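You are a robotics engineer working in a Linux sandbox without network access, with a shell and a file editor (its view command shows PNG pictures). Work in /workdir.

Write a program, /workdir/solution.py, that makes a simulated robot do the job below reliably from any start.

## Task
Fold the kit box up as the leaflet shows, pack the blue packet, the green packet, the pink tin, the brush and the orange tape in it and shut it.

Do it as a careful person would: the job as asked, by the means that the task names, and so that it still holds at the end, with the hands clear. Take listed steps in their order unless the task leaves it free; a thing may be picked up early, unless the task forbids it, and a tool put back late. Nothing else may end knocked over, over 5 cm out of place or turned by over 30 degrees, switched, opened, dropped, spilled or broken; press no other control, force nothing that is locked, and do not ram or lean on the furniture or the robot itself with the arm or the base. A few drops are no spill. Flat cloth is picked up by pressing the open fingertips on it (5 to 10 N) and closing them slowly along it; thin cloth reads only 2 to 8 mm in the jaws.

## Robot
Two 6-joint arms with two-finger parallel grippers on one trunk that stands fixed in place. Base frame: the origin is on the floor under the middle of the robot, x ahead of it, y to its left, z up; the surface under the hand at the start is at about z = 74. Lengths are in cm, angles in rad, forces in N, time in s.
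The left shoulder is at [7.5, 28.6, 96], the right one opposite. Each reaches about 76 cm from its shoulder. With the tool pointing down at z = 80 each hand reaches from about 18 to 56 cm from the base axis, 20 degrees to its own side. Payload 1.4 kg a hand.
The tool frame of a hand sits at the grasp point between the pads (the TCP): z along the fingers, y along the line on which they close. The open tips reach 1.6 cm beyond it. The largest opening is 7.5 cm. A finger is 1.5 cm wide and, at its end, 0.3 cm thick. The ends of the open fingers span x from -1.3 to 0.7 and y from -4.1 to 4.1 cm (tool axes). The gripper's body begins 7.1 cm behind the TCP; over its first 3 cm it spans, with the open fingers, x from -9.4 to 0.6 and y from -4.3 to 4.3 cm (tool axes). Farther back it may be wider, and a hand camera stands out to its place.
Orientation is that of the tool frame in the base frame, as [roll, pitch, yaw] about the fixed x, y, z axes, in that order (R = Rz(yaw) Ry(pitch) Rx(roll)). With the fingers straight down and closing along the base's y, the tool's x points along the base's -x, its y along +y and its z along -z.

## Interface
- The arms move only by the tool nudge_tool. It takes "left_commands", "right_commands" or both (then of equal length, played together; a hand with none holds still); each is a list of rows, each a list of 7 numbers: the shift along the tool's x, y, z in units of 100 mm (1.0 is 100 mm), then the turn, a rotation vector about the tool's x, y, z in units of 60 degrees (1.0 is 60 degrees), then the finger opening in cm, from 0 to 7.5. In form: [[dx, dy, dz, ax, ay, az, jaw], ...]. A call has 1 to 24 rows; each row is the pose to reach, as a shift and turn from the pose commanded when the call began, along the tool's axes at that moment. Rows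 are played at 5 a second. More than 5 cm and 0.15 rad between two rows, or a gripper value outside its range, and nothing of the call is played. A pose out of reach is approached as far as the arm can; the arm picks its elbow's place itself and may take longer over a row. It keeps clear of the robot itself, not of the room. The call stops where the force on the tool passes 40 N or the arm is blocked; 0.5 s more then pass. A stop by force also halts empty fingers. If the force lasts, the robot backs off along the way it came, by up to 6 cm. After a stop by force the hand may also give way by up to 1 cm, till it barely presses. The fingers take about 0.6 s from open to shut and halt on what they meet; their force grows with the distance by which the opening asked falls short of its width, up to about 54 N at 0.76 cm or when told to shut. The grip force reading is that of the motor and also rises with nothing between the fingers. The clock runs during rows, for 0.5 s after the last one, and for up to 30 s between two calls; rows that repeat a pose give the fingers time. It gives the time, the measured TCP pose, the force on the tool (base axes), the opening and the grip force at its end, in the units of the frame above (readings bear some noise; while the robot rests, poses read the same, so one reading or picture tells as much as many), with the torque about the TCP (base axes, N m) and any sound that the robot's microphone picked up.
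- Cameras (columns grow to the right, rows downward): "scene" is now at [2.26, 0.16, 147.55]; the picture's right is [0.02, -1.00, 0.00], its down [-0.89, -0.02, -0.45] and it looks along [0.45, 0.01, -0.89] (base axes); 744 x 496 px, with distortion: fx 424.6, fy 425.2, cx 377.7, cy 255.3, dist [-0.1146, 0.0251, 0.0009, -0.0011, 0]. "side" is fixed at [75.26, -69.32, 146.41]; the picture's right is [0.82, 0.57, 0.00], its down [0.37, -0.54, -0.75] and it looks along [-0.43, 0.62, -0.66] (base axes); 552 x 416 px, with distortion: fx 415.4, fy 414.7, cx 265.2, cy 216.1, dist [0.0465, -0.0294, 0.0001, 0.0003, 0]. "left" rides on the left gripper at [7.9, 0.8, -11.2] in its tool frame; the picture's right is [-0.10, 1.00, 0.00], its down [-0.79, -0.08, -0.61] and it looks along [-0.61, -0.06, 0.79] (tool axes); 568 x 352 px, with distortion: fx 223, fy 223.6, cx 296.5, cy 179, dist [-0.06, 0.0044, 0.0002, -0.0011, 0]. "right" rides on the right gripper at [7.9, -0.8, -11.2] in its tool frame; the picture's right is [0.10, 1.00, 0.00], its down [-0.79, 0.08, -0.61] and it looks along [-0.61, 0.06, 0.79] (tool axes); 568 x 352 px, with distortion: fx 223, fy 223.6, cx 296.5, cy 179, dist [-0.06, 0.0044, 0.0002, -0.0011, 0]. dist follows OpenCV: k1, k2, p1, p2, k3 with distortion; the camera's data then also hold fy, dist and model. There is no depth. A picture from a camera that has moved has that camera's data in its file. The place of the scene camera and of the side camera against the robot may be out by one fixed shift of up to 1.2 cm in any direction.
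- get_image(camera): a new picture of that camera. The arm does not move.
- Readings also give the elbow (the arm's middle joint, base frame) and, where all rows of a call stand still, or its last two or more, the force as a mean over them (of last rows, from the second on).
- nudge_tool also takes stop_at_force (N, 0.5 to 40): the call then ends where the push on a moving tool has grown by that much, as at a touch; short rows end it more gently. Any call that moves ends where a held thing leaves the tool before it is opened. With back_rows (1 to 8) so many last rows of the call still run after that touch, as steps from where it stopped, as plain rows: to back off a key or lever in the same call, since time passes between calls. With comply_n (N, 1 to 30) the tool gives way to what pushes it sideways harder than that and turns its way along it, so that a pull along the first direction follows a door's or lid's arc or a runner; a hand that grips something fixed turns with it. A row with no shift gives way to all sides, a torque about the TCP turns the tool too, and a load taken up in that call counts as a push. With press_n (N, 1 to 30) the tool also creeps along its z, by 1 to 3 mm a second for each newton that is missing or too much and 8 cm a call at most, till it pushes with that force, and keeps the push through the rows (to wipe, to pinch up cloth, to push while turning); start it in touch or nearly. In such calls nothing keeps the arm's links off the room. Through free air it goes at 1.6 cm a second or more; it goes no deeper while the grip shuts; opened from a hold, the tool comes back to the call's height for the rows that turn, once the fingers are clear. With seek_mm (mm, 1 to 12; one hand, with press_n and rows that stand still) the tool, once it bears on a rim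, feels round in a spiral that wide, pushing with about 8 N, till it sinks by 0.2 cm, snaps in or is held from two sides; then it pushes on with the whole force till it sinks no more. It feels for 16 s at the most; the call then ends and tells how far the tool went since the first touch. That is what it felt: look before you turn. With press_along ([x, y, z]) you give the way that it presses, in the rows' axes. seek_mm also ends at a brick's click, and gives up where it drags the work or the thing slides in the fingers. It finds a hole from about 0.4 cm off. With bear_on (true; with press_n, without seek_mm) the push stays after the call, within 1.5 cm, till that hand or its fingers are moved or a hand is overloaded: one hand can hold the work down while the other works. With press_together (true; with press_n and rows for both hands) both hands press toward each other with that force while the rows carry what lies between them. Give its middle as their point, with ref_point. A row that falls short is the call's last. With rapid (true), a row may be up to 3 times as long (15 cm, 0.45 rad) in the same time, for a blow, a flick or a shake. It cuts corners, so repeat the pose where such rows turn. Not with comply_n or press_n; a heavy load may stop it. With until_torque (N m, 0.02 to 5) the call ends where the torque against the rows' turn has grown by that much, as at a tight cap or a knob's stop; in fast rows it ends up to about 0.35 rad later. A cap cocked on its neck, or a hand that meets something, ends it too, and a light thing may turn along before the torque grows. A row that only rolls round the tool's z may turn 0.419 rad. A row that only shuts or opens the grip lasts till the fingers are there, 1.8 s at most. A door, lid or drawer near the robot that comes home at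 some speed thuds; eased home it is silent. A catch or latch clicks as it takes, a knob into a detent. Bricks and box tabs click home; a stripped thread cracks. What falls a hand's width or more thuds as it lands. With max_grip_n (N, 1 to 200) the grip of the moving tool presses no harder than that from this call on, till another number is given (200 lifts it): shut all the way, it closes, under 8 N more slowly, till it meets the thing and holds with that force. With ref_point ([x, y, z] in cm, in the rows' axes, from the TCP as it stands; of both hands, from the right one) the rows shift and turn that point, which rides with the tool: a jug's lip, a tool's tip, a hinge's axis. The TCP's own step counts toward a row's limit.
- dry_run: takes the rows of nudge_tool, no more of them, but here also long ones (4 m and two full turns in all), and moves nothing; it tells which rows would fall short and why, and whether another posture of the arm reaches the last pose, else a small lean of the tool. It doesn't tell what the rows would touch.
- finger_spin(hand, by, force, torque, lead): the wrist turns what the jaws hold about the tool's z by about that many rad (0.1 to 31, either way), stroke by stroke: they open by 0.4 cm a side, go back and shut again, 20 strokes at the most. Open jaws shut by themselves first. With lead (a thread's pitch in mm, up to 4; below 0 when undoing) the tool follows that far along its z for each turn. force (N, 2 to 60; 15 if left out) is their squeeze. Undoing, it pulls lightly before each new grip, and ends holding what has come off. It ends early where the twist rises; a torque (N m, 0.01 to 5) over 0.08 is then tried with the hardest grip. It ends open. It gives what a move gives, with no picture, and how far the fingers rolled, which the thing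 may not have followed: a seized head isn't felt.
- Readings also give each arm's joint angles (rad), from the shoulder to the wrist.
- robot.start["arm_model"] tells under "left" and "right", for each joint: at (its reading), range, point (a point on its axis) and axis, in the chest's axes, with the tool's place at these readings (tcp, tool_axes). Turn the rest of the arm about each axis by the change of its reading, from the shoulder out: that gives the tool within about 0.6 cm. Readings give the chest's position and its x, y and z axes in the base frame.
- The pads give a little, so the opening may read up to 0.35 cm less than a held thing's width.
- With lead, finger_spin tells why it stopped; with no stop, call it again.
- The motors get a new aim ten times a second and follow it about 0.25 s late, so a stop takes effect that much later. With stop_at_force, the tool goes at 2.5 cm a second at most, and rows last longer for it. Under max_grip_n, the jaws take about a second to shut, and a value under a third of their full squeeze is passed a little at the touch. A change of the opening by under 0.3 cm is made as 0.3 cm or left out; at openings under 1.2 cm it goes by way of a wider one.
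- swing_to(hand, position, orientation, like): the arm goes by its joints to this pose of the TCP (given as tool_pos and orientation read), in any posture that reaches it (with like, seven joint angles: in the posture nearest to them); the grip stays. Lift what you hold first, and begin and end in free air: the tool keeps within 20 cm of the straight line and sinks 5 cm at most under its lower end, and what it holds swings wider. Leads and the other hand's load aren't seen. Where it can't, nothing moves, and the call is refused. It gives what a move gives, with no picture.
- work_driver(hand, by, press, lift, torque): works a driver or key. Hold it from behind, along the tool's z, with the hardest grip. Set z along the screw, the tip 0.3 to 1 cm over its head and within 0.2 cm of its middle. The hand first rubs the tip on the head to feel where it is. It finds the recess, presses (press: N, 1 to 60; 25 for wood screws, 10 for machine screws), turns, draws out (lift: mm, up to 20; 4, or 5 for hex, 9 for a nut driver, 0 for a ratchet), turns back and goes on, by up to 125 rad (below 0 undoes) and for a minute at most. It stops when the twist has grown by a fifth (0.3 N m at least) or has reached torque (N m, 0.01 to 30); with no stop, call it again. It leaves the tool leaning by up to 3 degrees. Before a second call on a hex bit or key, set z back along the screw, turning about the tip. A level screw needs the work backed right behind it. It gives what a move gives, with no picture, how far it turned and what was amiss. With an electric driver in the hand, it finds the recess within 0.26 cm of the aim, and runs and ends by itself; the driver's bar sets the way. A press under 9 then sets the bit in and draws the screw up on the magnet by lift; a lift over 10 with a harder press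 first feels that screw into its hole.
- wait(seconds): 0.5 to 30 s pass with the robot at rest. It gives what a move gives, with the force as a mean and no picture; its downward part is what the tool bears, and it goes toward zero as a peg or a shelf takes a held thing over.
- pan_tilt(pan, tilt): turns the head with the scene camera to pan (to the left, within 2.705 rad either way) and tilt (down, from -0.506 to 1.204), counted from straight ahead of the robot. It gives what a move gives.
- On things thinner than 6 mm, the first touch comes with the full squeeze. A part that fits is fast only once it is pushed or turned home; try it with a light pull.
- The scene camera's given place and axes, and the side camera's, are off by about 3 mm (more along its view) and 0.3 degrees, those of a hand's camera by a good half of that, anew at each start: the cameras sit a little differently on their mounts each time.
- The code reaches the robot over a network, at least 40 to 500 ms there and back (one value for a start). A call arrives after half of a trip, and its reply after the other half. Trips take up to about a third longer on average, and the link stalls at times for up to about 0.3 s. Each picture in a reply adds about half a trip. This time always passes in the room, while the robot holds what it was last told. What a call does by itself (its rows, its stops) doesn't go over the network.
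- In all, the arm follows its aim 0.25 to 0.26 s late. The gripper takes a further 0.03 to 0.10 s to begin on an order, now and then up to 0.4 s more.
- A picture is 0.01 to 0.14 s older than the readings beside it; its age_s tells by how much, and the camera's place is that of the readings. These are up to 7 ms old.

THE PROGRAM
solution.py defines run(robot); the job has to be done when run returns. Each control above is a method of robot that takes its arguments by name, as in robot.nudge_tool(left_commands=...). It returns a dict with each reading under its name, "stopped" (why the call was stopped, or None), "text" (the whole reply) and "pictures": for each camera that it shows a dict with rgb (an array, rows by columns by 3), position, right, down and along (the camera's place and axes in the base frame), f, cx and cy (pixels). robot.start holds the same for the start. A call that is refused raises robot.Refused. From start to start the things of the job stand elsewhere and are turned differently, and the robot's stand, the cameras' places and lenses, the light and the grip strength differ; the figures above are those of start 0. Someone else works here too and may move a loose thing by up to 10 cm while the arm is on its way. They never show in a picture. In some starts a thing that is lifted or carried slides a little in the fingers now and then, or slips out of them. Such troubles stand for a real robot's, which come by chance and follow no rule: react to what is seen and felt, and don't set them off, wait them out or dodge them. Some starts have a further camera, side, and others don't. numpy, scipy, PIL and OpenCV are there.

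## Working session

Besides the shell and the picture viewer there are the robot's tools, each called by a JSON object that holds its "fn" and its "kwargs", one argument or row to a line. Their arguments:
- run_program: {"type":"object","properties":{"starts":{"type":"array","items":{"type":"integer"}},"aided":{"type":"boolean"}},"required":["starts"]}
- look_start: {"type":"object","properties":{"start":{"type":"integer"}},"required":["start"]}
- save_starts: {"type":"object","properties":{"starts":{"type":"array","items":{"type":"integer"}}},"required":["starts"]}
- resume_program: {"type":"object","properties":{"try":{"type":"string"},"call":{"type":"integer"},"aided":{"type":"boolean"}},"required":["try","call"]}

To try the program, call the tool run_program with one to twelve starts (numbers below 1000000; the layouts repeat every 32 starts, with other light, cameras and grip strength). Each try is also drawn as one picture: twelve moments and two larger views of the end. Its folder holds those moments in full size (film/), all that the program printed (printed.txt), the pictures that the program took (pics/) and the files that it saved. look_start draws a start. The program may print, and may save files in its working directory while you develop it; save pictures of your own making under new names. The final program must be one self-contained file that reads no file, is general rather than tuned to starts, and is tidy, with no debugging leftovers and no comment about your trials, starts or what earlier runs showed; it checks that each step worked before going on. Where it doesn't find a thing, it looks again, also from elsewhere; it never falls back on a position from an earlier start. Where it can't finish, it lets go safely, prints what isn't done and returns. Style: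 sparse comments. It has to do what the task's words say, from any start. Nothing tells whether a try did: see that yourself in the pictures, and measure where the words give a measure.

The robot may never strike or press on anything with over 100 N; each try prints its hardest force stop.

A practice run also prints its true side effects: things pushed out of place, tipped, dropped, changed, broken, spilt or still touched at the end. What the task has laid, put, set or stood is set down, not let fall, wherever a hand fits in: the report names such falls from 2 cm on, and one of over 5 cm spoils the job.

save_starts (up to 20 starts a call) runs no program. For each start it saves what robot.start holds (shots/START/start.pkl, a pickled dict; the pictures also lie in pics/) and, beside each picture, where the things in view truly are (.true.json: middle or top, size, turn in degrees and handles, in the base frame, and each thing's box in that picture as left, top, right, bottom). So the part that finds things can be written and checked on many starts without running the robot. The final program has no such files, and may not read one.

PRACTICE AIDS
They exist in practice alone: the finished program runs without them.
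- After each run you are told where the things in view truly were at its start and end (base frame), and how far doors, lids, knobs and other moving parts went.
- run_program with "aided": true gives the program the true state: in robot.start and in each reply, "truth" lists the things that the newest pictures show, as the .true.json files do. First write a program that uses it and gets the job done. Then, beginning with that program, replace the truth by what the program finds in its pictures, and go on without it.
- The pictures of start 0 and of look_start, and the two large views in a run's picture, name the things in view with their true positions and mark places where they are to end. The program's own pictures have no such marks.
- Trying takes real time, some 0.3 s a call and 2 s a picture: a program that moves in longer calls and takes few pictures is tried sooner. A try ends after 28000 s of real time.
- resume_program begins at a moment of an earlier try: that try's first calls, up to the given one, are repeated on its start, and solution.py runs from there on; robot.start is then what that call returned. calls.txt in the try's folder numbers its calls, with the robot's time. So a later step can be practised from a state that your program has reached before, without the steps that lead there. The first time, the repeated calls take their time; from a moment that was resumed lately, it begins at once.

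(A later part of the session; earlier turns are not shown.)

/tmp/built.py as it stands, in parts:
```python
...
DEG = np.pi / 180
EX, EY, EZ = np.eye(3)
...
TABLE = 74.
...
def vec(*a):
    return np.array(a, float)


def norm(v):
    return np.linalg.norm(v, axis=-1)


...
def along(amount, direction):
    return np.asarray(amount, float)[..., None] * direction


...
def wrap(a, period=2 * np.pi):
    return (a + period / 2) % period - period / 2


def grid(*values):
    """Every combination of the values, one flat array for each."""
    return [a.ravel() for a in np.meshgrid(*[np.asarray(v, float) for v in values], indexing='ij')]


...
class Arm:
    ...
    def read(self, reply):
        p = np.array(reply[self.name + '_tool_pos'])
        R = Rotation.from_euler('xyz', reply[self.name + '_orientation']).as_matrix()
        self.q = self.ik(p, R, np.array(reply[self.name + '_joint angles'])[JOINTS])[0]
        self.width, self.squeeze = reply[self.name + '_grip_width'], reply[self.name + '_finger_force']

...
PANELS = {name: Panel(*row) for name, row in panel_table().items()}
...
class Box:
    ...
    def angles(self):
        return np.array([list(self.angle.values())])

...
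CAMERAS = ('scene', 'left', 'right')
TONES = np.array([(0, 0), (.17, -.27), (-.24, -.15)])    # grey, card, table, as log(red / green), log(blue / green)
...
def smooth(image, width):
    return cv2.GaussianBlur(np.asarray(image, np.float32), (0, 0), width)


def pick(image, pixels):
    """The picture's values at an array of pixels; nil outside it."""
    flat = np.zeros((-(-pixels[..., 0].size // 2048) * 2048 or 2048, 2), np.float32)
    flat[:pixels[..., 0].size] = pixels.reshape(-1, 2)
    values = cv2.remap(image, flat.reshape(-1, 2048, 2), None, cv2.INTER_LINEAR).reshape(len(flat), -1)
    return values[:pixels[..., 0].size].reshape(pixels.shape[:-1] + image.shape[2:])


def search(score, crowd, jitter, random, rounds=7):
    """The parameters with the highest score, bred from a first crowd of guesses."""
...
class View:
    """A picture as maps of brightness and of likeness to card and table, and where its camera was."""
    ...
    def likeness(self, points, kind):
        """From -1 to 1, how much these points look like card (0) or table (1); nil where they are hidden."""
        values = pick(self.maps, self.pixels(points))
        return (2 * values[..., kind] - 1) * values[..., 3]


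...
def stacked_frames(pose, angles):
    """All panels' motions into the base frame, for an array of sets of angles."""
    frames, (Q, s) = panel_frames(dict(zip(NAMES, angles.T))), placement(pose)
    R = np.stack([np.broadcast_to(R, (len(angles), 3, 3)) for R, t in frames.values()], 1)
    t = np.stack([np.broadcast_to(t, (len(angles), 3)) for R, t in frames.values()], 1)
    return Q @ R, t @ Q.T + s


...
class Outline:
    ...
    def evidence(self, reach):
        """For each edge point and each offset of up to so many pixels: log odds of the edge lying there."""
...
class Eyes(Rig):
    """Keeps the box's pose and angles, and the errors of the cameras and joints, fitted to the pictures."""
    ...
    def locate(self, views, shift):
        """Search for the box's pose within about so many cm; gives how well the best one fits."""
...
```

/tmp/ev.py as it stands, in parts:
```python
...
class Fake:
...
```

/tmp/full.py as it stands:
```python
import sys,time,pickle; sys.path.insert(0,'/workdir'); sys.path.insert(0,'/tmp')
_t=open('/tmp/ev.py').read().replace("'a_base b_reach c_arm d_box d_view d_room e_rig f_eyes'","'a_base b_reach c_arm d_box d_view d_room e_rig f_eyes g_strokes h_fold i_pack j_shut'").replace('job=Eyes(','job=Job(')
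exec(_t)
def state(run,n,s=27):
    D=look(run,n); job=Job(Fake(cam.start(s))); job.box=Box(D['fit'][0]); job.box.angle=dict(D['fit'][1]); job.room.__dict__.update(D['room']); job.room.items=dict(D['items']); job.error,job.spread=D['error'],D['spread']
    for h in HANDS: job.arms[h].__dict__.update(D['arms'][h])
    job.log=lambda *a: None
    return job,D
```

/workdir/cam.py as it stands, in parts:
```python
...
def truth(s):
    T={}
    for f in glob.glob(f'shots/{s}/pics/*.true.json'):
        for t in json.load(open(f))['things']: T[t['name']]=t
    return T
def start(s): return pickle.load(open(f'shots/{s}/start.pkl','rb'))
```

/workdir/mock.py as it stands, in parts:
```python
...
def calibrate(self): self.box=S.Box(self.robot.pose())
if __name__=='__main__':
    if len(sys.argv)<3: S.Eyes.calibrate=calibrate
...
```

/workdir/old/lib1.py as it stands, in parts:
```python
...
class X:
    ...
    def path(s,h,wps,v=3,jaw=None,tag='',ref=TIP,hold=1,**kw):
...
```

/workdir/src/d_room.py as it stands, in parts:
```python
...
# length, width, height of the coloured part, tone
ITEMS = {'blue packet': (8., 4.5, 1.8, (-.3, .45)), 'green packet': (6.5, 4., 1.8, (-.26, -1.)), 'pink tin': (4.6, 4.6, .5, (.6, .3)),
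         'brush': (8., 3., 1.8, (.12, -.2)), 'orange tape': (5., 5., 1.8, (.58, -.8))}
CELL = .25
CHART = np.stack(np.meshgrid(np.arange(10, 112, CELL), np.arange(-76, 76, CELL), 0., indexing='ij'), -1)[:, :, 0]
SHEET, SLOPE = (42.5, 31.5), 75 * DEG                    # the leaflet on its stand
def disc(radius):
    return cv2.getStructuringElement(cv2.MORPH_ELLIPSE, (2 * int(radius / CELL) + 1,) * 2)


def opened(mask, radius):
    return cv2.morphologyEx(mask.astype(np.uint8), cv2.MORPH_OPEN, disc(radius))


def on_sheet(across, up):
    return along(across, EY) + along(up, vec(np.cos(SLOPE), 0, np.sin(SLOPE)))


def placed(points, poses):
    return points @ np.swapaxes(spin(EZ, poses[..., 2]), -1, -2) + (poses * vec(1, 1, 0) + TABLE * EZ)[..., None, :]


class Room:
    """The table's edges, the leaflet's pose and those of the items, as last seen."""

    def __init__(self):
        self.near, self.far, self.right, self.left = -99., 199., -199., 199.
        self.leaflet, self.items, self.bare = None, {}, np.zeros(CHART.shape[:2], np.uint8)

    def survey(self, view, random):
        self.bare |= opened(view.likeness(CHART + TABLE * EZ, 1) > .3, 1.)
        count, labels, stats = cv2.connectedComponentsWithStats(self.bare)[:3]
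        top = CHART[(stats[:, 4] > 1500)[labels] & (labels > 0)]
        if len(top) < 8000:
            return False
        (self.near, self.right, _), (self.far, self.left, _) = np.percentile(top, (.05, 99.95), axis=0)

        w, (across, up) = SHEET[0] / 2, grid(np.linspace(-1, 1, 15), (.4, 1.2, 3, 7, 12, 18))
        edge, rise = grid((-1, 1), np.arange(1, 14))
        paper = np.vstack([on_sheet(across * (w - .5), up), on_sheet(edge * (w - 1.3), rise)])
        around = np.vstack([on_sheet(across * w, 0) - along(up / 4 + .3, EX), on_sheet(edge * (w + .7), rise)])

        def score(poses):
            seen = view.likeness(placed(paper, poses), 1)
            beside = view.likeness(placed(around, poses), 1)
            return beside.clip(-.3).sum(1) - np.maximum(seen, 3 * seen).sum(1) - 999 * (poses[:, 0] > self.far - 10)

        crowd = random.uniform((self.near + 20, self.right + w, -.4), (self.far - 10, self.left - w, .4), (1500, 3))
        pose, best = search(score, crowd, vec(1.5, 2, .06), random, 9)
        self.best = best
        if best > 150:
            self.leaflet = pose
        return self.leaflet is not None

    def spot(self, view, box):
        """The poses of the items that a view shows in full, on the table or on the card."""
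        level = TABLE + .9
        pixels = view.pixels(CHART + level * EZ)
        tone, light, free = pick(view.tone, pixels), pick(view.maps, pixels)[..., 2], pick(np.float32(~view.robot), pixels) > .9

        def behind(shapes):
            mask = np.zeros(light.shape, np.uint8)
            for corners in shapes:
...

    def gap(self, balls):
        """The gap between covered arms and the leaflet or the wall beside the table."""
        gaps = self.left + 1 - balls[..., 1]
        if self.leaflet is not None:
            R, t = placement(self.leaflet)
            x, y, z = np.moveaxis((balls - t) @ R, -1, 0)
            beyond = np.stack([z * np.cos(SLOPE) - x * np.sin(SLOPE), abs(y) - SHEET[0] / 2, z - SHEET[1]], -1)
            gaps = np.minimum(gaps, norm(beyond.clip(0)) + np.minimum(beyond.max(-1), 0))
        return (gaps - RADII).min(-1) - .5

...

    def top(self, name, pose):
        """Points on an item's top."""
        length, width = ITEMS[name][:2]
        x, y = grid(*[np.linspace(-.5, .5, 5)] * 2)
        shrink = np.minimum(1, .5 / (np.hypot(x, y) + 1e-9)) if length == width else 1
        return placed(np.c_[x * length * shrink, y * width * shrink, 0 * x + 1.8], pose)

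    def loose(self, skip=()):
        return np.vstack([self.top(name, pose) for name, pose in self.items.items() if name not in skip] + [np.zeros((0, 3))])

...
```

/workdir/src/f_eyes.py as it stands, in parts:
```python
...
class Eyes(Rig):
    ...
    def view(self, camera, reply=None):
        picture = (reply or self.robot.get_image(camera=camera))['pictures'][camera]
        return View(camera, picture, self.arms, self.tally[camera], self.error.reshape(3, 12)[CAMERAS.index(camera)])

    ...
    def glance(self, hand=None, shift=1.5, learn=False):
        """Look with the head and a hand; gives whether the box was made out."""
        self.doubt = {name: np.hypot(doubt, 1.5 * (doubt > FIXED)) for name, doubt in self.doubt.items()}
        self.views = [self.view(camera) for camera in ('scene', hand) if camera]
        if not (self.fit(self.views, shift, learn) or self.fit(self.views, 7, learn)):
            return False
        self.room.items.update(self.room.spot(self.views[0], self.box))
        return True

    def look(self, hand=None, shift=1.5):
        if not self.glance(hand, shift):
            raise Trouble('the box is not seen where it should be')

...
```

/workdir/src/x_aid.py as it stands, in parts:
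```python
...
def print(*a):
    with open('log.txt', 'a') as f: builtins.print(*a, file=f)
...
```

View /workdir/v/a.png

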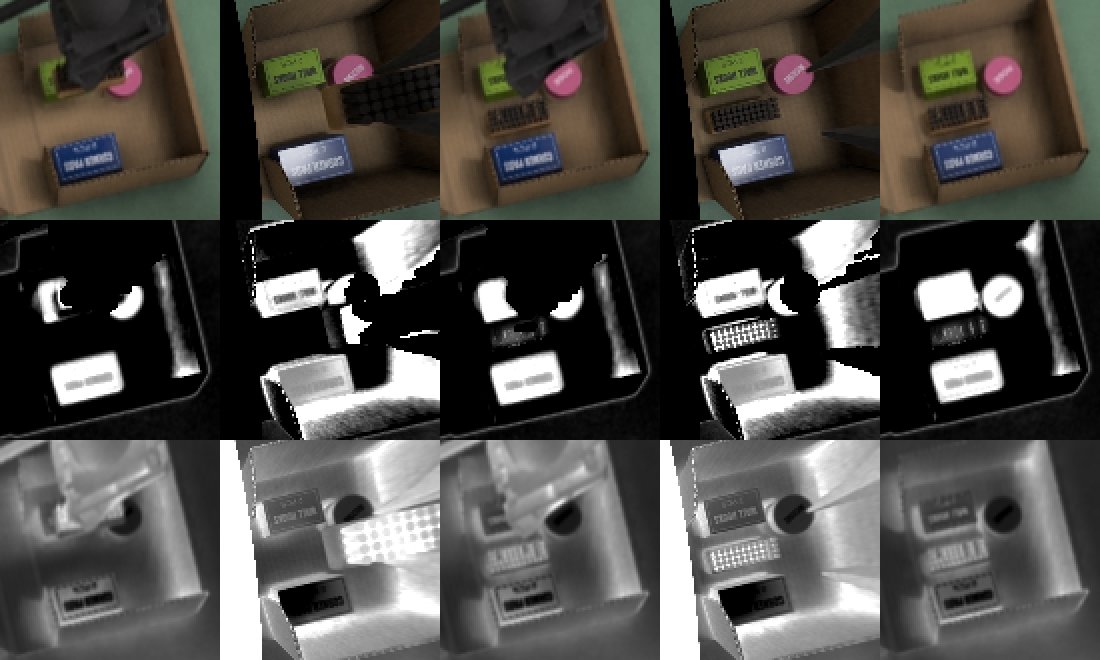

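```bash
cd /workdir; cp src/d_room.py old/d_room_blob.py; cat /tmp/t4.py | head -30; python3 - <<'E'
import sys; sys.path.append('/tmp'); from sub import *
R='/workdir/src/d_room.py'
s=open(R).read()
a=s.index('    def spot('); b=s.index('    def gap(')
s=s[:a]+'''    def evidence(self, view, box):
        """For each item a chart of what speaks for it (1) and against it (-1)."""
        pixels = view.pixels(CHART + LEVEL * EZ)
        tone, light, free = pick(view.tone, pixels), pick(view.maps, pixels)[..., 2], pick(np.float32(~view.robot), pixels) > .9

        def behind(shapes):
            mask = np.zeros(light.shape, np.uint8)
            for corners in shapes:
                cv2.fillConvexPoly(mask, cv2.convexHull(np.round(charted(view, corners)).astype(np.int32)), 1)
            return cv2.dilate(mask, disc(.4)) > 0

        R, t = stacked_frames(box.pose, box.angles())
        panels = [panel.corners @ R.T + t for panel, R, t in zip(PANELS.values(), R[0], t[0])]
        free &= ~behind([np.maximum(corners, (0, -999, TABLE + 2.5)) for corners in panels if corners[:, 2].max() > TABLE + 3])
        x, y = CHART[..., 0], CHART[..., 1]
        around = behind([placed(on_sheet(*grid(vec(-.5, .5) * SHEET[0], (0, SHEET[1]))), self.leaflet)])
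        around |= (x < self.near - 4) | (x > self.far) | (y < self.right) | (y > self.left)
        tones = np.vstack([[item[3] for item in ITEMS.values()], TONES * vec(1, 1.2, 1)[:, None]])
        off = dict(zip([*ITEMS, 'grey', 'card', 'table'], norm(tone - tones[:, None, None].astype(np.float32))))
        grey, brush = off.pop('grey'), off.pop('brush')
        signs = {name: np.clip((np.min([v for n, v in off.items() if n != name], 0) - off[name]) / .15, -1, 1) for name in off}
        coloured = np.max([signs[name] for name in ITEMS if name in signs], 0) > 0
        bare = free & (off['table'] < .15)
        dark = np.median(light[bare]) - light if bare.any() else 0 * light
        ground = cv2.morphologyEx(cv2.morphologyEx(light, cv2.MORPH_OPEN, disc(.4)), cv2.MORPH_CLOSE, disc(.4))
        sunken = cv2.morphologyEx(ground, cv2.MORPH_BLACKHAT, np.ones((15, 15)))
        signs = {name: signs[name] * np.clip((grey - .08) / .12, 0, 1) for name in ITEMS if name in signs}
        signs['brush'] = np.where(behind(panels), (sunken - .2) / .1, np.minimum((off['table'] - .19) / .07, (dark - .1) / .1)).clip(-1, 1)
        signs['brush'][(cv2.morphologyEx(np.uint8(coloured), cv2.MORPH_CLOSE, disc(1.)) > 0) | (x < self.near)] = -1
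        return {name: smooth(np.where(around, -1, sign) * free, .7) for name, sign in signs.items()}

    def spot(self, view, box, random):
        """The poses of the items that a view shows well enough, on the table or on the card."""
        found = {}; self.misfit = {}; self.maps = self.evidence(view, box)
        for name, signs in self.maps.items():
            height = ITEMS[name][2]
            points = np.array([[girth(name, grow) + z * EZ for z in (1.8 - height, 1.8)] for grow in (-.8, -.3, .3, .8)])

            def marks(poses):
                seen = pick(signs, charted(view, placed(points.reshape(-1, 3), poses))).reshape(-1, *points.shape[:-1]).min(2)
                return seen[:, :2].mean((1, 2)), -seen[:, 2:].mean((1, 2))

            peaks, crowd = smooth(signs, 4) - smooth(signs, 12) / 2, []
            for k in range(4):
                i, j = np.unravel_index(peaks.argmax(), peaks.shape)
                crowd.append(CHART[i, j] + random.normal(size=(60, 3)) * vec(.8, .8, 3))
                peaks[max(i - 16, 0):i + 16, max(j - 16, 0):j + 16] = -9
            pose = search(lambda poses: np.average(marks(poses), 0, (3, 2)), np.vstack(crowd), vec(.5, .5, .15), random, 8)[0]
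            self.misfit[name] = np.ravel(marks(pose[None])), pose
            if min(marks(pose[None])) > .45:
                found[name] = pose
        return found

'''+s[b:]
a=s.index('    def top('); b=s.index('    def loose(')
s=s[:a]+'''    def top(self, name, pose):
        return placed(np.vstack([girth(name), 0 * EZ]) + 1.8 * EZ, pose)

'''+s[b:]
s=s.replace('''class Room:''','''def charted(view, points):
    """The cells of the chart, as pixels, in front of which a view shows the points."""
    shadow = view.C + along((view.C[2] - LEVEL) / np.maximum(view.C[2] - points[..., 2], 1), points - view.C)
    return (shadow - CHART[0, 0])[..., 1::-1] / CELL


def girth(name, grow=0.):
    """Points round an item's foot."""
    length, width = ITEMS[name][:2]
    round_ = along(np.cos(np.arange(24) * np.pi / 12), EX) + along(np.sin(np.arange(24) * np.pi / 12), EY)
    return (round_ if length == width else round_ / abs(round_).max(1)[:, None]) * (vec(length, width, 0) / 2 + grow)


class Room:''').replace("CELL = .25\n","CELL, LEVEL = .25, TABLE + .9\n")
open(R,'w').write(s)
for f in ('/workdir/src/f_eyes.py','/workdir/src/i_pack.py'):
    s=open(f).read(); s=s.replace("], self.box)","], self.box, self.random)"); open(f,'w').write(s)
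E
grep -n "spot(" src/*.py
cat > /tmp/t9.py <<'E'
exec(open('/tmp/full.py').read())
L=look('065_start27',0); ns=[n for n in sorted(L) if 555<n<690]
for n in ns:
    job,D=state('065_start27',n)
    views=[View(c,{**p,'rgb':data.rgb(p)},job.arms,job.tally[c],job.error.reshape(3,12)[CAMERAS.index(c)]) for c,p in D['pics'].items() if c!='side']
    for v in views:
        t0=time.time(); f=job.room.spot(v,job.box,job.random); o=[]
        for k,(m,p) in job.room.misfit.items():
            T=D['T'].get(k); e=norm(p[:2]-T['centre'][:2])
            if k in f or (e<2 and m[0]>0): o.append('%s%s %.2f %.2f e%.1f%s'%('' if k in f else '!',k[:2],*m,e,' a%.0f'%wrap(p[2]/DEG-T['yaw'],180) if k[:2] in 'bl gr br' else ''))
        print(n,v.camera[0],' | '.join(o))
print(time.time()-t0)
E
python3 /tmp/t9.py
```

```text
exec(open('/tmp/ev.py').read())
ims=[];lb=[];MF={n:[] for n in ITEMS}
for s in range(32):
    st=cam.start(s); T=cam.truth(s); job=Eyes(Fake(st)); t=time.time()
    v=View('scene',st['pictures']['scene'],job.arms,job.tally['scene'],job.error[:12]); best=None
    for yaw in (0,np.pi):
        job.box=Box(vec(43,0,yaw)); sc=job.locate([v],9)
        if best is None or sc>best[0]: other=best; best=sc,job.box.pose
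        else: other=sc,
    job.box.pose=best[1]; b=T['kit box']; e=job.box.pose-vec(*b['centre'][:2],b['yaw']*DEG); e[2]=wrap(e[2])/DEG
    ok=job.room.survey(v,job.random); r=job.room; F=r.spot(v,job.box) if ok else {}
    out=[]
    for n in ITEMS:
        if n in F and n in T:
            d=F[n][:2]-T[n]['centre'][:2]-e[:2]; a=wrap(F[n][2]/DEG-T[n]['yaw'],180)*(ITEMS[n][0]!=ITEMS[n][1]); out.append('%.1f/%d'%(norm(d),a)); MF[n].append(r.misfit[n])
        else:
            out.append('?' if n not in T else 'hid' if pick(v.robot.astype(np.float32),v.pixels(vec(*T[n]['centre'])+np.c_[np.array(grid((-2,2),(-2,2))).T,[0]*4])).max()>0 else 'MISS')
    print(s,'%d/%d'%(best[0],other[0]),e.round(1),vec(r.near,r.far,r.right,r.left).round(0),'%d'%r.best,(r.leaflet/vec(1,1,DEG)).round(0) if ok else None,*out,'%.1fs'%(time.time()-t))
    if str(s) in sys.argv[1:]:
        im=draw(job,v,st['pictures']['scene']['rgb'],1)
        if ok: cv2.polylines(im,[v.pixels(placed(on_sheet(vec(-1,1,1,-1)*SHEET[0]/2,vec(0,0,1,1)*SHEET[1]),r.leaflet)).astype(np.int32)],True,(0,0,255))
        for n,p in F.items(): cv2.polylines(im,[v.pixels(placed(np.c_[vec(-1,1,1,-1)*ITEMS[n][0]/2,vec(-1,-1,1,1)*ITEMS[n][1]/2,[1.8]*4],p)).astype(np.int32)],True,(0,255,255))
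        ims.append(im);lb.append(s)
if ims: mont(ims,2,'/workdir/v/a.png',1,lb)
for n in MF: print(n,np.mean(MF[n],0),np.std(MF[n],0))
src/d_room.py:104:    def spot(self, view, box, random):
src/f_eyes.py:145:        self.room.items.update(self.room.spot(self.views[0], self.box, self.random))
src/i_pack.py:64:            self.room.items.update(self.room.spot(self.views[1], self.box, self.random))
src/i_pack.py:73:        self.room.items.update({n: pose for n, pose in self.room.spot(self.views[1], self.box, self.random).items() if n == name})
src/i_pack.py:124:        self.room.items.update({n: pose for n, pose in self.room.spot(self.views[1], self.box, self.random).items() if n == name})
561 s br 0.61 0.97 e0.5 a-1
561 r bl 0.61 0.47 e2.6 a90
566 s !bl 0.28 0.46 e1.3 a-6 | br 0.60 0.98 e0.4 a-1
566 r bl 0.79 0.71 e0.1 a-6
568 s bl 0.66 0.50 e0.4 a-1 | gr 0.74 0.98 e0.5 a-0 | pi 0.93 0.68 e0.7 | br 0.58 0.98 e0.5 a-1
571 s bl 0.67 0.50 e0.4 a-0 | gr 0.58 0.99 e0.6 a1 | pi 0.93 0.67 e0.7 | br 0.57 0.98 e0.5 a-1
571 r !gr 0.23 0.97 e0.8 a-2
577 s bl 0.69 0.48 e0.5 a0 | br 0.60 0.98 e0.5 a-1
577 r !bl 0.25 0.79 e0.7 a1 | gr 0.97 0.46 e2.2 a90
582 s bl 0.69 0.48 e0.5 a0 | gr 0.86 0.90 e0.3 a-1 | br 0.60 0.98 e0.4 a-1
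582 r !bl 0.28 0.74 e0.6 a2 | gr 0.90 0.92 e0.4 a-1
585 s bl 0.60 0.50 e0.4 a-2 | gr 0.85 0.95 e0.3 a0 | pi 0.93 0.68 e0.7 | br 0.60 0.97 e0.5 a-1
585 r pi 0.93 0.88 e0.9
591 s bl 0.74 0.50 e0.5 a1 | gr 0.76 0.97 e0.2 a1 | br 0.59 0.98 e0.4 a-1
591 r !bl 0.31 0.56 e0.5 a4
596 s bl 0.72 0.49 e0.4 a-0 | gr 0.84 0.94 e0.4 a-1 | pi 0.79 0.65 e0.3 | br 0.59 0.98 e0.5 a-1
596 r !bl 0.32 0.55 e0.6 a3 | gr 0.81 0.77 e0.2 a-1 | pi 0.96 0.89 e0.2
598 s bl 0.68 0.50 e0.4 a-0 | gr 0.88 0.91 e0.3 a-0 | pi 0.98 0.82 e0.4 | br 0.61 0.97 e0.5 a-1
601 s bl 0.66 0.51 e0.5 a1 | gr 0.89 0.91 e0.4 a-0 | pi 0.98 0.83 e0.4 | br 0.62 0.97 e0.5 a-1
601 l !br 0.44 0.99 e0.7 a-0
605 s bl 0.61 0.51 e0.5 a1 | gr 0.87 0.93 e0.4 a-1 | pi 0.98 0.84 e0.4 | br 0.61 0.97 e0.5 a-1
605 r !bl 0.23 0.40 e0.7 a-1 | gr 0.82 0.96 e0.9 a-1 | pi 0.96 0.86 e1.0
609 s bl 0.69 0.50 e0.5 a1 | gr 0.89 0.91 e0.4 a-0 | pi 0.98 0.83 e0.4
609 l !bl 0.30 0.85 e0.8 a2 | gr 0.52 0.76 e0.6 a-1 | !or 0.18 0.99 e0.6
613 s bl 0.70 0.51 e0.5 a2 | gr 0.89 0.87 e0.3 a-1 | br 0.60 0.98 e0.5 a-2
613 r bl 0.75 0.59 e0.2 a0 | gr 0.92 0.90 e0.2 a-1 | pi 0.98 0.82 e0.4
617 s bl 0.68 0.50 e0.5 a0 | gr 0.89 0.91 e0.3 a-0 | pi 0.97 0.83 e0.4 | br 0.59 0.98 e0.5 a-1
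617 l !or 0.07 0.99 e0.6
621 s bl 0.63 0.52 e0.5 a1 | gr 0.86 0.93 e0.4 a0 | pi 0.98 0.82 e0.4 | br 0.60 0.97 e0.5 a-1
621 r pi 0.47 0.46 e0.7
625 s bl 0.69 0.50 e0.5 a-0 | gr 0.88 0.91 e0.4 a-1 | pi 0.98 0.83 e0.4
625 l !bl 0.26 0.87 e0.4 a1 | gr 0.60 0.79 e0.2 a2 | pi 0.97 0.83 e0.2 | !or 0.24 0.98 e0.2
629 s bl 0.70 0.51 e0.5 a1 | gr 0.88 0.91 e0.4 a-0 | pi 0.98 0.82 e0.4 | br 0.61 0.97 e0.4 a-1
629 r gr 0.93 0.90 e0.4 a-1 | pi 0.97 0.85 e0.6 | !br 0.15 0.95 e1.2 a2
634 s bl 0.68 0.50 e0.5 a-0 | gr 0.88 0.91 e0.4 a-1 | pi 0.98 0.82 e0.4 | br 0.61 0.97 e0.5 a-1
635 s bl 0.67 0.51 e0.5 a1 | gr 0.88 0.92 e0.4 a-0 | pi 0.98 0.82 e0.4 | br 0.61 0.97 e0.5 a-1
638 s bl 0.67 0.50 e0.5 a0 | gr 0.89 0.91 e0.4 a-0 | pi 0.98 0.82 e0.4 | br 0.61 0.97 e0.4 a-1
638 l br 0.47 1.00 e0.6 a-1
642 s bl 0.61 0.51 e0.5 a2 | gr 0.88 0.93 e0.4 a-1 | pi 0.98 0.84 e0.4 | br 0.61 0.97 e0.5 a-1
642 r !bl 0.24 0.40 e0.7 a1 | gr 0.85 0.96 e0.8 a-1 | pi 0.96 0.84 e0.9
646 s bl 0.69 0.51 e0.5 a1 | gr 0.88 0.92 e0.4 a-0 | pi 0.98 0.83 e0.4
646 l !bl 0.24 0.83 e1.0 a-4 | gr 0.51 0.75 e0.6 a4 | !or 0.18 0.99 e0.5
650 s bl 0.71 0.50 e0.5 a1 | gr 0.89 0.87 e0.3 a-1 | br 0.60 0.98 e0.5 a-1
650 r bl 0.78 0.61 e0.2 a-1 | gr 0.92 0.89 e0.3 a-1 | pi 0.98 0.82 e0.3
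654 s bl 0.67 0.51 e0.5 a1 | gr 0.89 0.91 e0.4 a-0 | pi 0.97 0.83 e0.4 | br 0.55 0.98 e0.5 a-1
654 l br 0.50 0.99 e0.3 a-0
660 s bl 0.70 0.50 e0.5 a1 | !pi 0.41 0.51 e0.6
660 l gr 0.68 0.81 e0.7 a-0 | !pi 0.15 0.64 e1.3
665 s bl 0.72 0.49 e0.5 a1 | !gr 0.38 0.57 e0.3 a-3 | !pi 0.37 0.47 e0.6
665 l gr 0.74 0.83 e0.9 a-0 | !pi 0.27 0.63 e0.7 | br 0.92 0.79 e0.6 a-2
667 s bl 0.69 0.50 e0.5 a1 | gr 0.87 0.92 e0.5 a0 | pi 0.98 0.83 e0.4 | !br 0.11 0.86 e0.3 a-0
670 s bl 0.70 0.50 e0.5 a1 | gr 0.88 0.92 e0.5 a0 | pi 0.97 0.83 e0.4 | !br 0.11 0.86 e0.3 a0
670 l 
674 s bl 0.65 0.51 e0.5 a2 | gr 0.88 0.92 e0.4 a-1 | pi 0.97 0.83 e0.4
674 r !bl 0.29 0.36 e0.6 a1 | gr 0.84 0.89 e0.7 a-1 | pi 0.96 0.85 e0.9
678 s bl 0.71 0.50 e0.5 a1 | gr 0.87 0.92 e0.5 a0 | pi 0.98 0.83 e0.4 | !br 0.15 0.85 e0.2 a0
678 l !bl 0.30 0.85 e0.8 a1 | !gr 0.45 0.69 e0.9 a1 | !or 0.18 0.99 e0.6
682 s bl 0.72 0.50 e0.5 a2 | gr 0.88 0.87 e0.4 a-0
682 r bl 0.80 0.61 e0.3 a-0 | gr 0.91 0.89 e0.4 a-3 | pi 0.98 0.82 e0.4
686 s bl 0.69 0.51 e0.5 a2 | gr 0.88 0.92 e0.5 a0 | pi 0.97 0.83 e0.4 | !br 0.11 0.86 e0.2 a0
686 l !or 0.08 0.99 e0.5
0.14240336418151855
```

```bash
cd /workdir; cat > /tmp/t10.py <<'E'
exec(open('/tmp/full.py').read())
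def tile(job,v,rgb,name,c,pose=None):
    px=v.pixels(CHART+LEVEL*EZ); im=pick(np.float32(rgb),px)[...,::-1]; c=((np.array(c[:2])-CHART[0,0,:2])/CELL).astype(int)
    m=np.repeat((job.room.maps[name]*127+128)[...,None],3,2)
    cut=lambda a: cv2.resize(cv2.getRectSubPix(a.astype(np.uint8),(60,60),(float(c[1]),float(c[0]))),None,fx=3,fy=3,interpolation=cv2.INTER_NEAREST)
    a,b=cut(im),cut(m)
    if pose is not None:
        P=(charted(v,placed(girth(name)+1.8*EZ,pose))-c[::-1]+30)*3
        cv2.polylines(b,[P.astype(np.int32)],True,(0,0,255))
    return np.vstack([a,b])
if __name__=='__main__':
  ims=[]
  for n,k,name in ((561,1,'blue packet'),(577,1,'green packet'),(625,1,'orange tape'),(638,1,'brush'),(667,0,'brush'),(605,1,'blue packet'),(638,0,'brush')):
    job,D=state('065_start27',n)
    views=[View(c,{**p,'rgb':data.rgb(p)},job.arms,job.tally[c],job.error.reshape(3,12)[CAMERAS.index(c)]) for c,p in D['pics'].items() if c!='side']
    v=views[k]; job.room.spot(v,job.box,job.random); ims.append(tile(job,v,data.rgb(D['pics'][v.camera]),name,D['T'][name]['centre'],job.room.misfit[name][1]))
  cv2.imwrite('v/a.png',np.hstack(ims))
E
python3 /tmp/t10.py
```

```text
(no output)
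```

View /workdir/v/a.png

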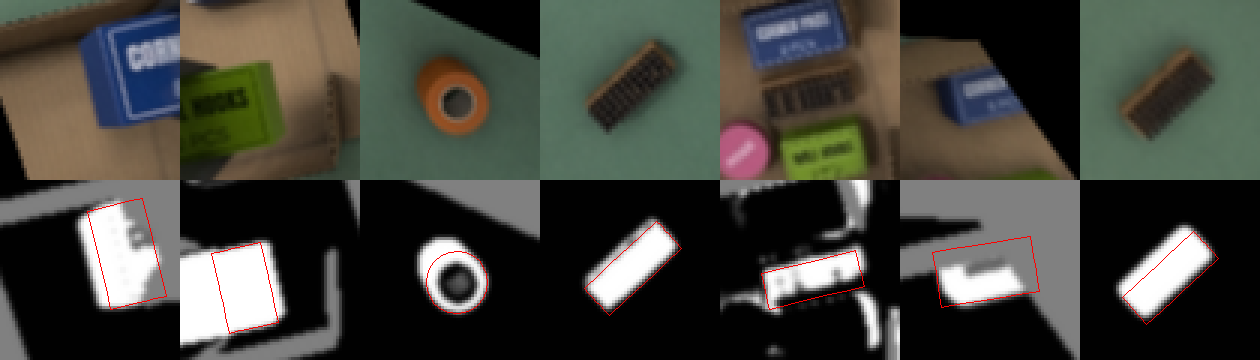

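```bash
cd /workdir; python3 - <<'E'
import sys; sys.path.append('/tmp'); from sub import *
R='/workdir/src/d_room.py'; P='/workdir/src/i_pack.py'
sub(R,"signs = {name: signs[name] * np.clip((grey - .08) / .12, 0, 1) for name in ITEMS if name in signs}","signs = {name: closed(signs[name] * np.clip((grey - .08) / .12, 0, 1), 1.6) for name in ITEMS if name in signs}")
sub(R,"""        ground = cv2.morphologyEx(cv2.morphologyEx(light, cv2.MORPH_OPEN, disc(.4)), cv2.MORPH_CLOSE, disc(.4))
        sunken = cv2.morphologyEx(ground, cv2.MORPH_BLACKHAT, np.ones((15, 15)))
""","""        ground = opened(light, .4)
        sunken = (closed(ground, 1.8) - ground) * ('brush' in self.handled)
""")
sub(R,"signs['brush'][(cv2.morphologyEx(np.uint8(coloured), cv2.MORPH_CLOSE, disc(1.)) > 0) | (x < self.near)] = -1","signs['brush'][(closed(coloured, 1.) > 0) | (x < self.near)] = -1")
sub(R,"* free, .7)","* free, 1.)")
sub(R,"(-.8, -.3, .3, .8)","(-1, -.5, .3, .8)")
sub(R,"""    return cv2.morphologyEx(mask.astype(np.uint8), cv2.MORPH_OPEN, disc(radius))
""","""    return cv2.morphologyEx(np.float32(chart), cv2.MORPH_OPEN, disc(radius))


def closed(chart, radius):
    return cv2.morphologyEx(np.float32(chart), cv2.MORPH_CLOSE, disc(radius))
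""")
sub(R,"def opened(mask,","def opened(chart,")
sub(R,"self.bare |= opened(view.likeness(CHART + TABLE * EZ, 1) > .3, 1.)","self.bare |= opened(view.likeness(CHART + TABLE * EZ, 1) > .3, 1.) > 0")
sub(R,"self.leaflet, self.items, self.bare = None, {}, np.zeros(CHART.shape[:2], np.uint8)","self.leaflet, self.items, self.handled = None, {}, set()\n        self.bare = np.zeros(CHART.shape[:2], np.uint8)")
E
sed -i 's/for n in ns:/for n in ns[::2]:/; s/job,D=state(.065_start27.,n)/job,D=state("065_start27",n); job.room.handled={"brush"}/' /tmp/t9.py; python3 /tmp/t9.py | grep -E "br|or" | cut -c1-150 | sed 's/bl [^|]*|//; s/gr [^|]*|//; s/pi [^|]*|//'
cat > /tmp/t4.py <<'E'
exec(open('/tmp/t10.py').read().split("if __name__")[0])
S={n:[] for n in ITEMS}; ims=[]; F0={n:[] for n in ITEMS}
for s in range(32):
    st=cam.start(s); T=cam.truth(s); job=Eyes(Fake(st)); b=T['kit box']
    v=View('scene',st['pictures']['scene'],job.arms,job.tally['scene'],job.error[:12])
    job.box=Box(vec(*b['centre'][:2],b['yaw']*DEG)); job.locate([v],1.5); e=job.box.pose[:2]-b['centre'][:2]
    ok=job.room.survey(v,job.random); r=job.room; F=r.spot(v,job.box,job.random)
    for n in ITEMS:
        m,p=r.misfit[n]
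        if n not in T: 
            if n in F: print(s,n,'ghost',m,p)
            continue
        d=norm(p[:2]-T[n]['centre'][:2]-e); a=wrap(p[2]/DEG-T[n]['yaw'],180)*(ITEMS[n][0]!=ITEMS[n][1])
        hid=pick(v.robot.astype(np.float32),v.pixels(vec(*T[n]['centre'])+np.c_[np.array(grid((-2,2),(-2,2))).T,[0]*4])).max()>0
        if n in F: S[n].append((d,abs(a),*m))
        if d>3: F0[n].append(min(m))
        if (n in F and (d>.8 or abs(a)>6)) or (n not in F and not hid): print(s,n,n in F,hid,m,'%.1f %d'%(d,a)); ims.append(tile(job,v,st['pictures']['scene']['rgb'],n,T[n]['centre'],p))
for n in S: print(n,len(S[n]),np.mean(S[n],0),np.min(S[n],0)[2:],'false max',max(F0[n],default=0))
if ims: cv2.imwrite('v/a.png',np.hstack(ims[:8]))
E
python3 /tmp/t4.py
```

```text
561 s !or 0.20 0.98 e0.5 | br 0.81 0.95 e0.5 a-2
568 s    !or 0.21 0.98 e0.5 | br 0.79 0.95 e0.5 a-1
577 s  !or 0.28 0.98 e0.5 | br 0.81 0.95 e0.4 a-1
585 s    !or 0.23 0.98 e0.5 | br 0.80 0.95 e0.5 a-1
596 s    !or 0.22 0.98 e0.5 | br 0.80 0.96 e0.4 a-2
601 s    !or 0.20 0.98 e0.5 | br 0.81 0.95 e0.4 a-1
601 l ! !or 0.25 0.78 e1.0 | br 0.69 0.98 e0.7 a-2
609 s    !or 0.26 0.65 e0.5 | br 0.50 0.93 e0.4 a0
609 l   or 0.60 0.96 e0.6
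617 s    !or 0.23 0.98 e0.5 | br 0.80 0.95 e0.5 a-2
617 l or 0.64 0.97 e0.5
625 s    !or 0.14 0.77 e0.6
625 l !   or 0.90 0.95 e0.3
634 s    !or 0.19 0.98 e0.5 | br 0.81 0.95 e0.5 a-2
638 s    !or 0.19 0.98 e0.5 | br 0.81 0.95 e0.5 a-1
638 l ! !or 0.23 0.77 e0.9 | br 0.71 0.98 e0.6 a-2
646 s    !or 0.23 0.63 e0.5 | !br 0.35 0.93 e0.5 a-1
646 l   or 0.86 0.97 e0.5
654 s    !or 0.20 0.98 e0.5 | br 0.75 0.95 e0.5 a-2
654 l !or 0.06 0.66 e0.8 | br 0.72 0.96 e0.4 a-1
665 l ! ! br 0.93 0.83 e0.7 a-4
670 s !   !or 0.19 0.98 e0.5 | !br 0.21 0.93 e0.5 a2
670 l !or 0.38 0.79 e1.0
678 s !   !or 0.29 0.65 e0.5 | !br 0.22 0.92 e0.4 a2
678 l   or 0.86 0.97 e0.6
686 s !   !or 0.21 0.98 e0.5 | !br 0.22 0.93 e0.4 a1
686 l or 0.80 0.97 e0.5Traceback (most recent call last):
  File "/tmp/t4.py", line 7, in <module>
    ok=job.room.survey(v,job.random); r=job.room; F=r.spot(v,job.box,job.random)
                                                    ~~~~~~^^^^^^^^^^^^^^^^^^^^^^
  File "/tmp/built.py", line 725, in spot
    found = {}; self.misfit = {}; self.maps = self.evidence(view, box)
                                              ~~~~~~~~~~~~~^^^^^^^^^^^
  File "/tmp/built.py", line 707, in evidence
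    around = behind([placed(on_sheet(*grid(vec(-.5, .5) * SHEET[0], (0, SHEET[1]))), self.leaflet)])
                     ~~~~~~^^^^^^^^^^^^^^^^^^^^^^^^^^^^^^^^^^^^^^^^^^^^^^^^^^^^^^^^^^^^^^^^^^^^^^^
  File "/tmp/built.py", line 643, in placed
    return points @ np.swapaxes(spin(EZ, poses[..., 2]), -1, -2) + (poses * vec(1, 1, 0) + TABLE * EZ)[..., None, :]
                                         ~~~~~^^^^^^^^
TypeError: 'NoneType' object is not subscriptable
```

```bash
cd /workdir; python3 - <<'E'
s=open('/tmp/t4.py').read()
s=s.replace("r=job.room; F=","r=job.room\n    if not ok: print(s,'no survey'); continue\n    F=")
open('/tmp/t4.py','w').write(s)
s=open('/tmp/t10.py').read()
s=s.replace("((561,1,'blue packet'),(577,1,'green packet'),(625,1,'orange tape'),(638,1,'brush'),(667,0,'brush'),(605,1,'blue packet'),(638,0,'brush'))","((561,0,'orange tape'),(667,0,'orange tape'),(601,1,'orange tape'),(670,0,'brush'),(686,0,'brush'))").replace("v=views[k];","v=views[k]; job.room.handled={'brush'};").replace('v/a.png','v/b.png')
open('/tmp/t10.py','w').write(s)
E
python3 /tmp/t4.py; python3 /tmp/t10.py; python3 -c "
import cv2,numpy as np
a,b=cv2.imread('v/a.png'),cv2.imread('v/b.png'); w=max(a.shape[1],b.shape[1]); f=lambda x:np.pad(x,((0,0),(0,w-x.shape[1]),(0,0))); cv2.imwrite('v/a.png',np.vstack([f(a),f(b)]))"
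```

```text
0 no survey
2 no survey
3 orange tape False False [0.27 0.83] 0.5 0
4 orange tape False False [-0.    0.99] 0.2 0
5 orange tape False False [0.32 0.98] 0.2 0
6 no survey
7 pink tin False False [0.97 0.43] 0.3 0
7 orange tape False False [-0.12  0.99] 0.2 0
9 orange tape False False [0.2  0.87] 0.5 0
10 no survey
11 orange tape False False [0.2  0.98] 0.4 0
12 orange tape False False [0.32 0.94] 0.5 0
13 no survey
14 no survey
15 no survey
16 orange tape False False [0.4  0.97] 0.3 0
17 no survey
19 no survey
20 orange tape False False [0.1  0.98] 0.3 0
21 brush False False [0.08 0.94] 0.6 5
21 orange tape False False [0.27 0.98] 0.4 0
23 no survey
24 orange tape False False [0.34 0.95] 0.5 0
25 no survey
26 no survey
27 green packet True False [0.93 0.92] 0.9 0
27 orange tape False False [0.25 0.98] 0.3 0
28 blue packet True True [0.54 0.61] 0.9 1
28 orange tape False False [0.2  0.96] 0.5 0
30 orange tape False False [0.29 0.97] 0.4 0
31 no survey
blue packet 17 [0.41 0.71 0.87 0.88] [0.46 0.6 ] false max -0.0939041
green packet 17 [0.34 0.74 0.87 0.89] [0.55 0.6 ] false max -0.032423127
pink tin 13 [0.3  0.   0.98 0.55] [0.96 0.49] false max -0.016775379
brush 17 [0.33 1.11 0.71 0.96] [0.54 0.91] false max 0
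orange tape 5 [0.38 0.   0.69 0.97] [0.51 0.95] false max 0
```

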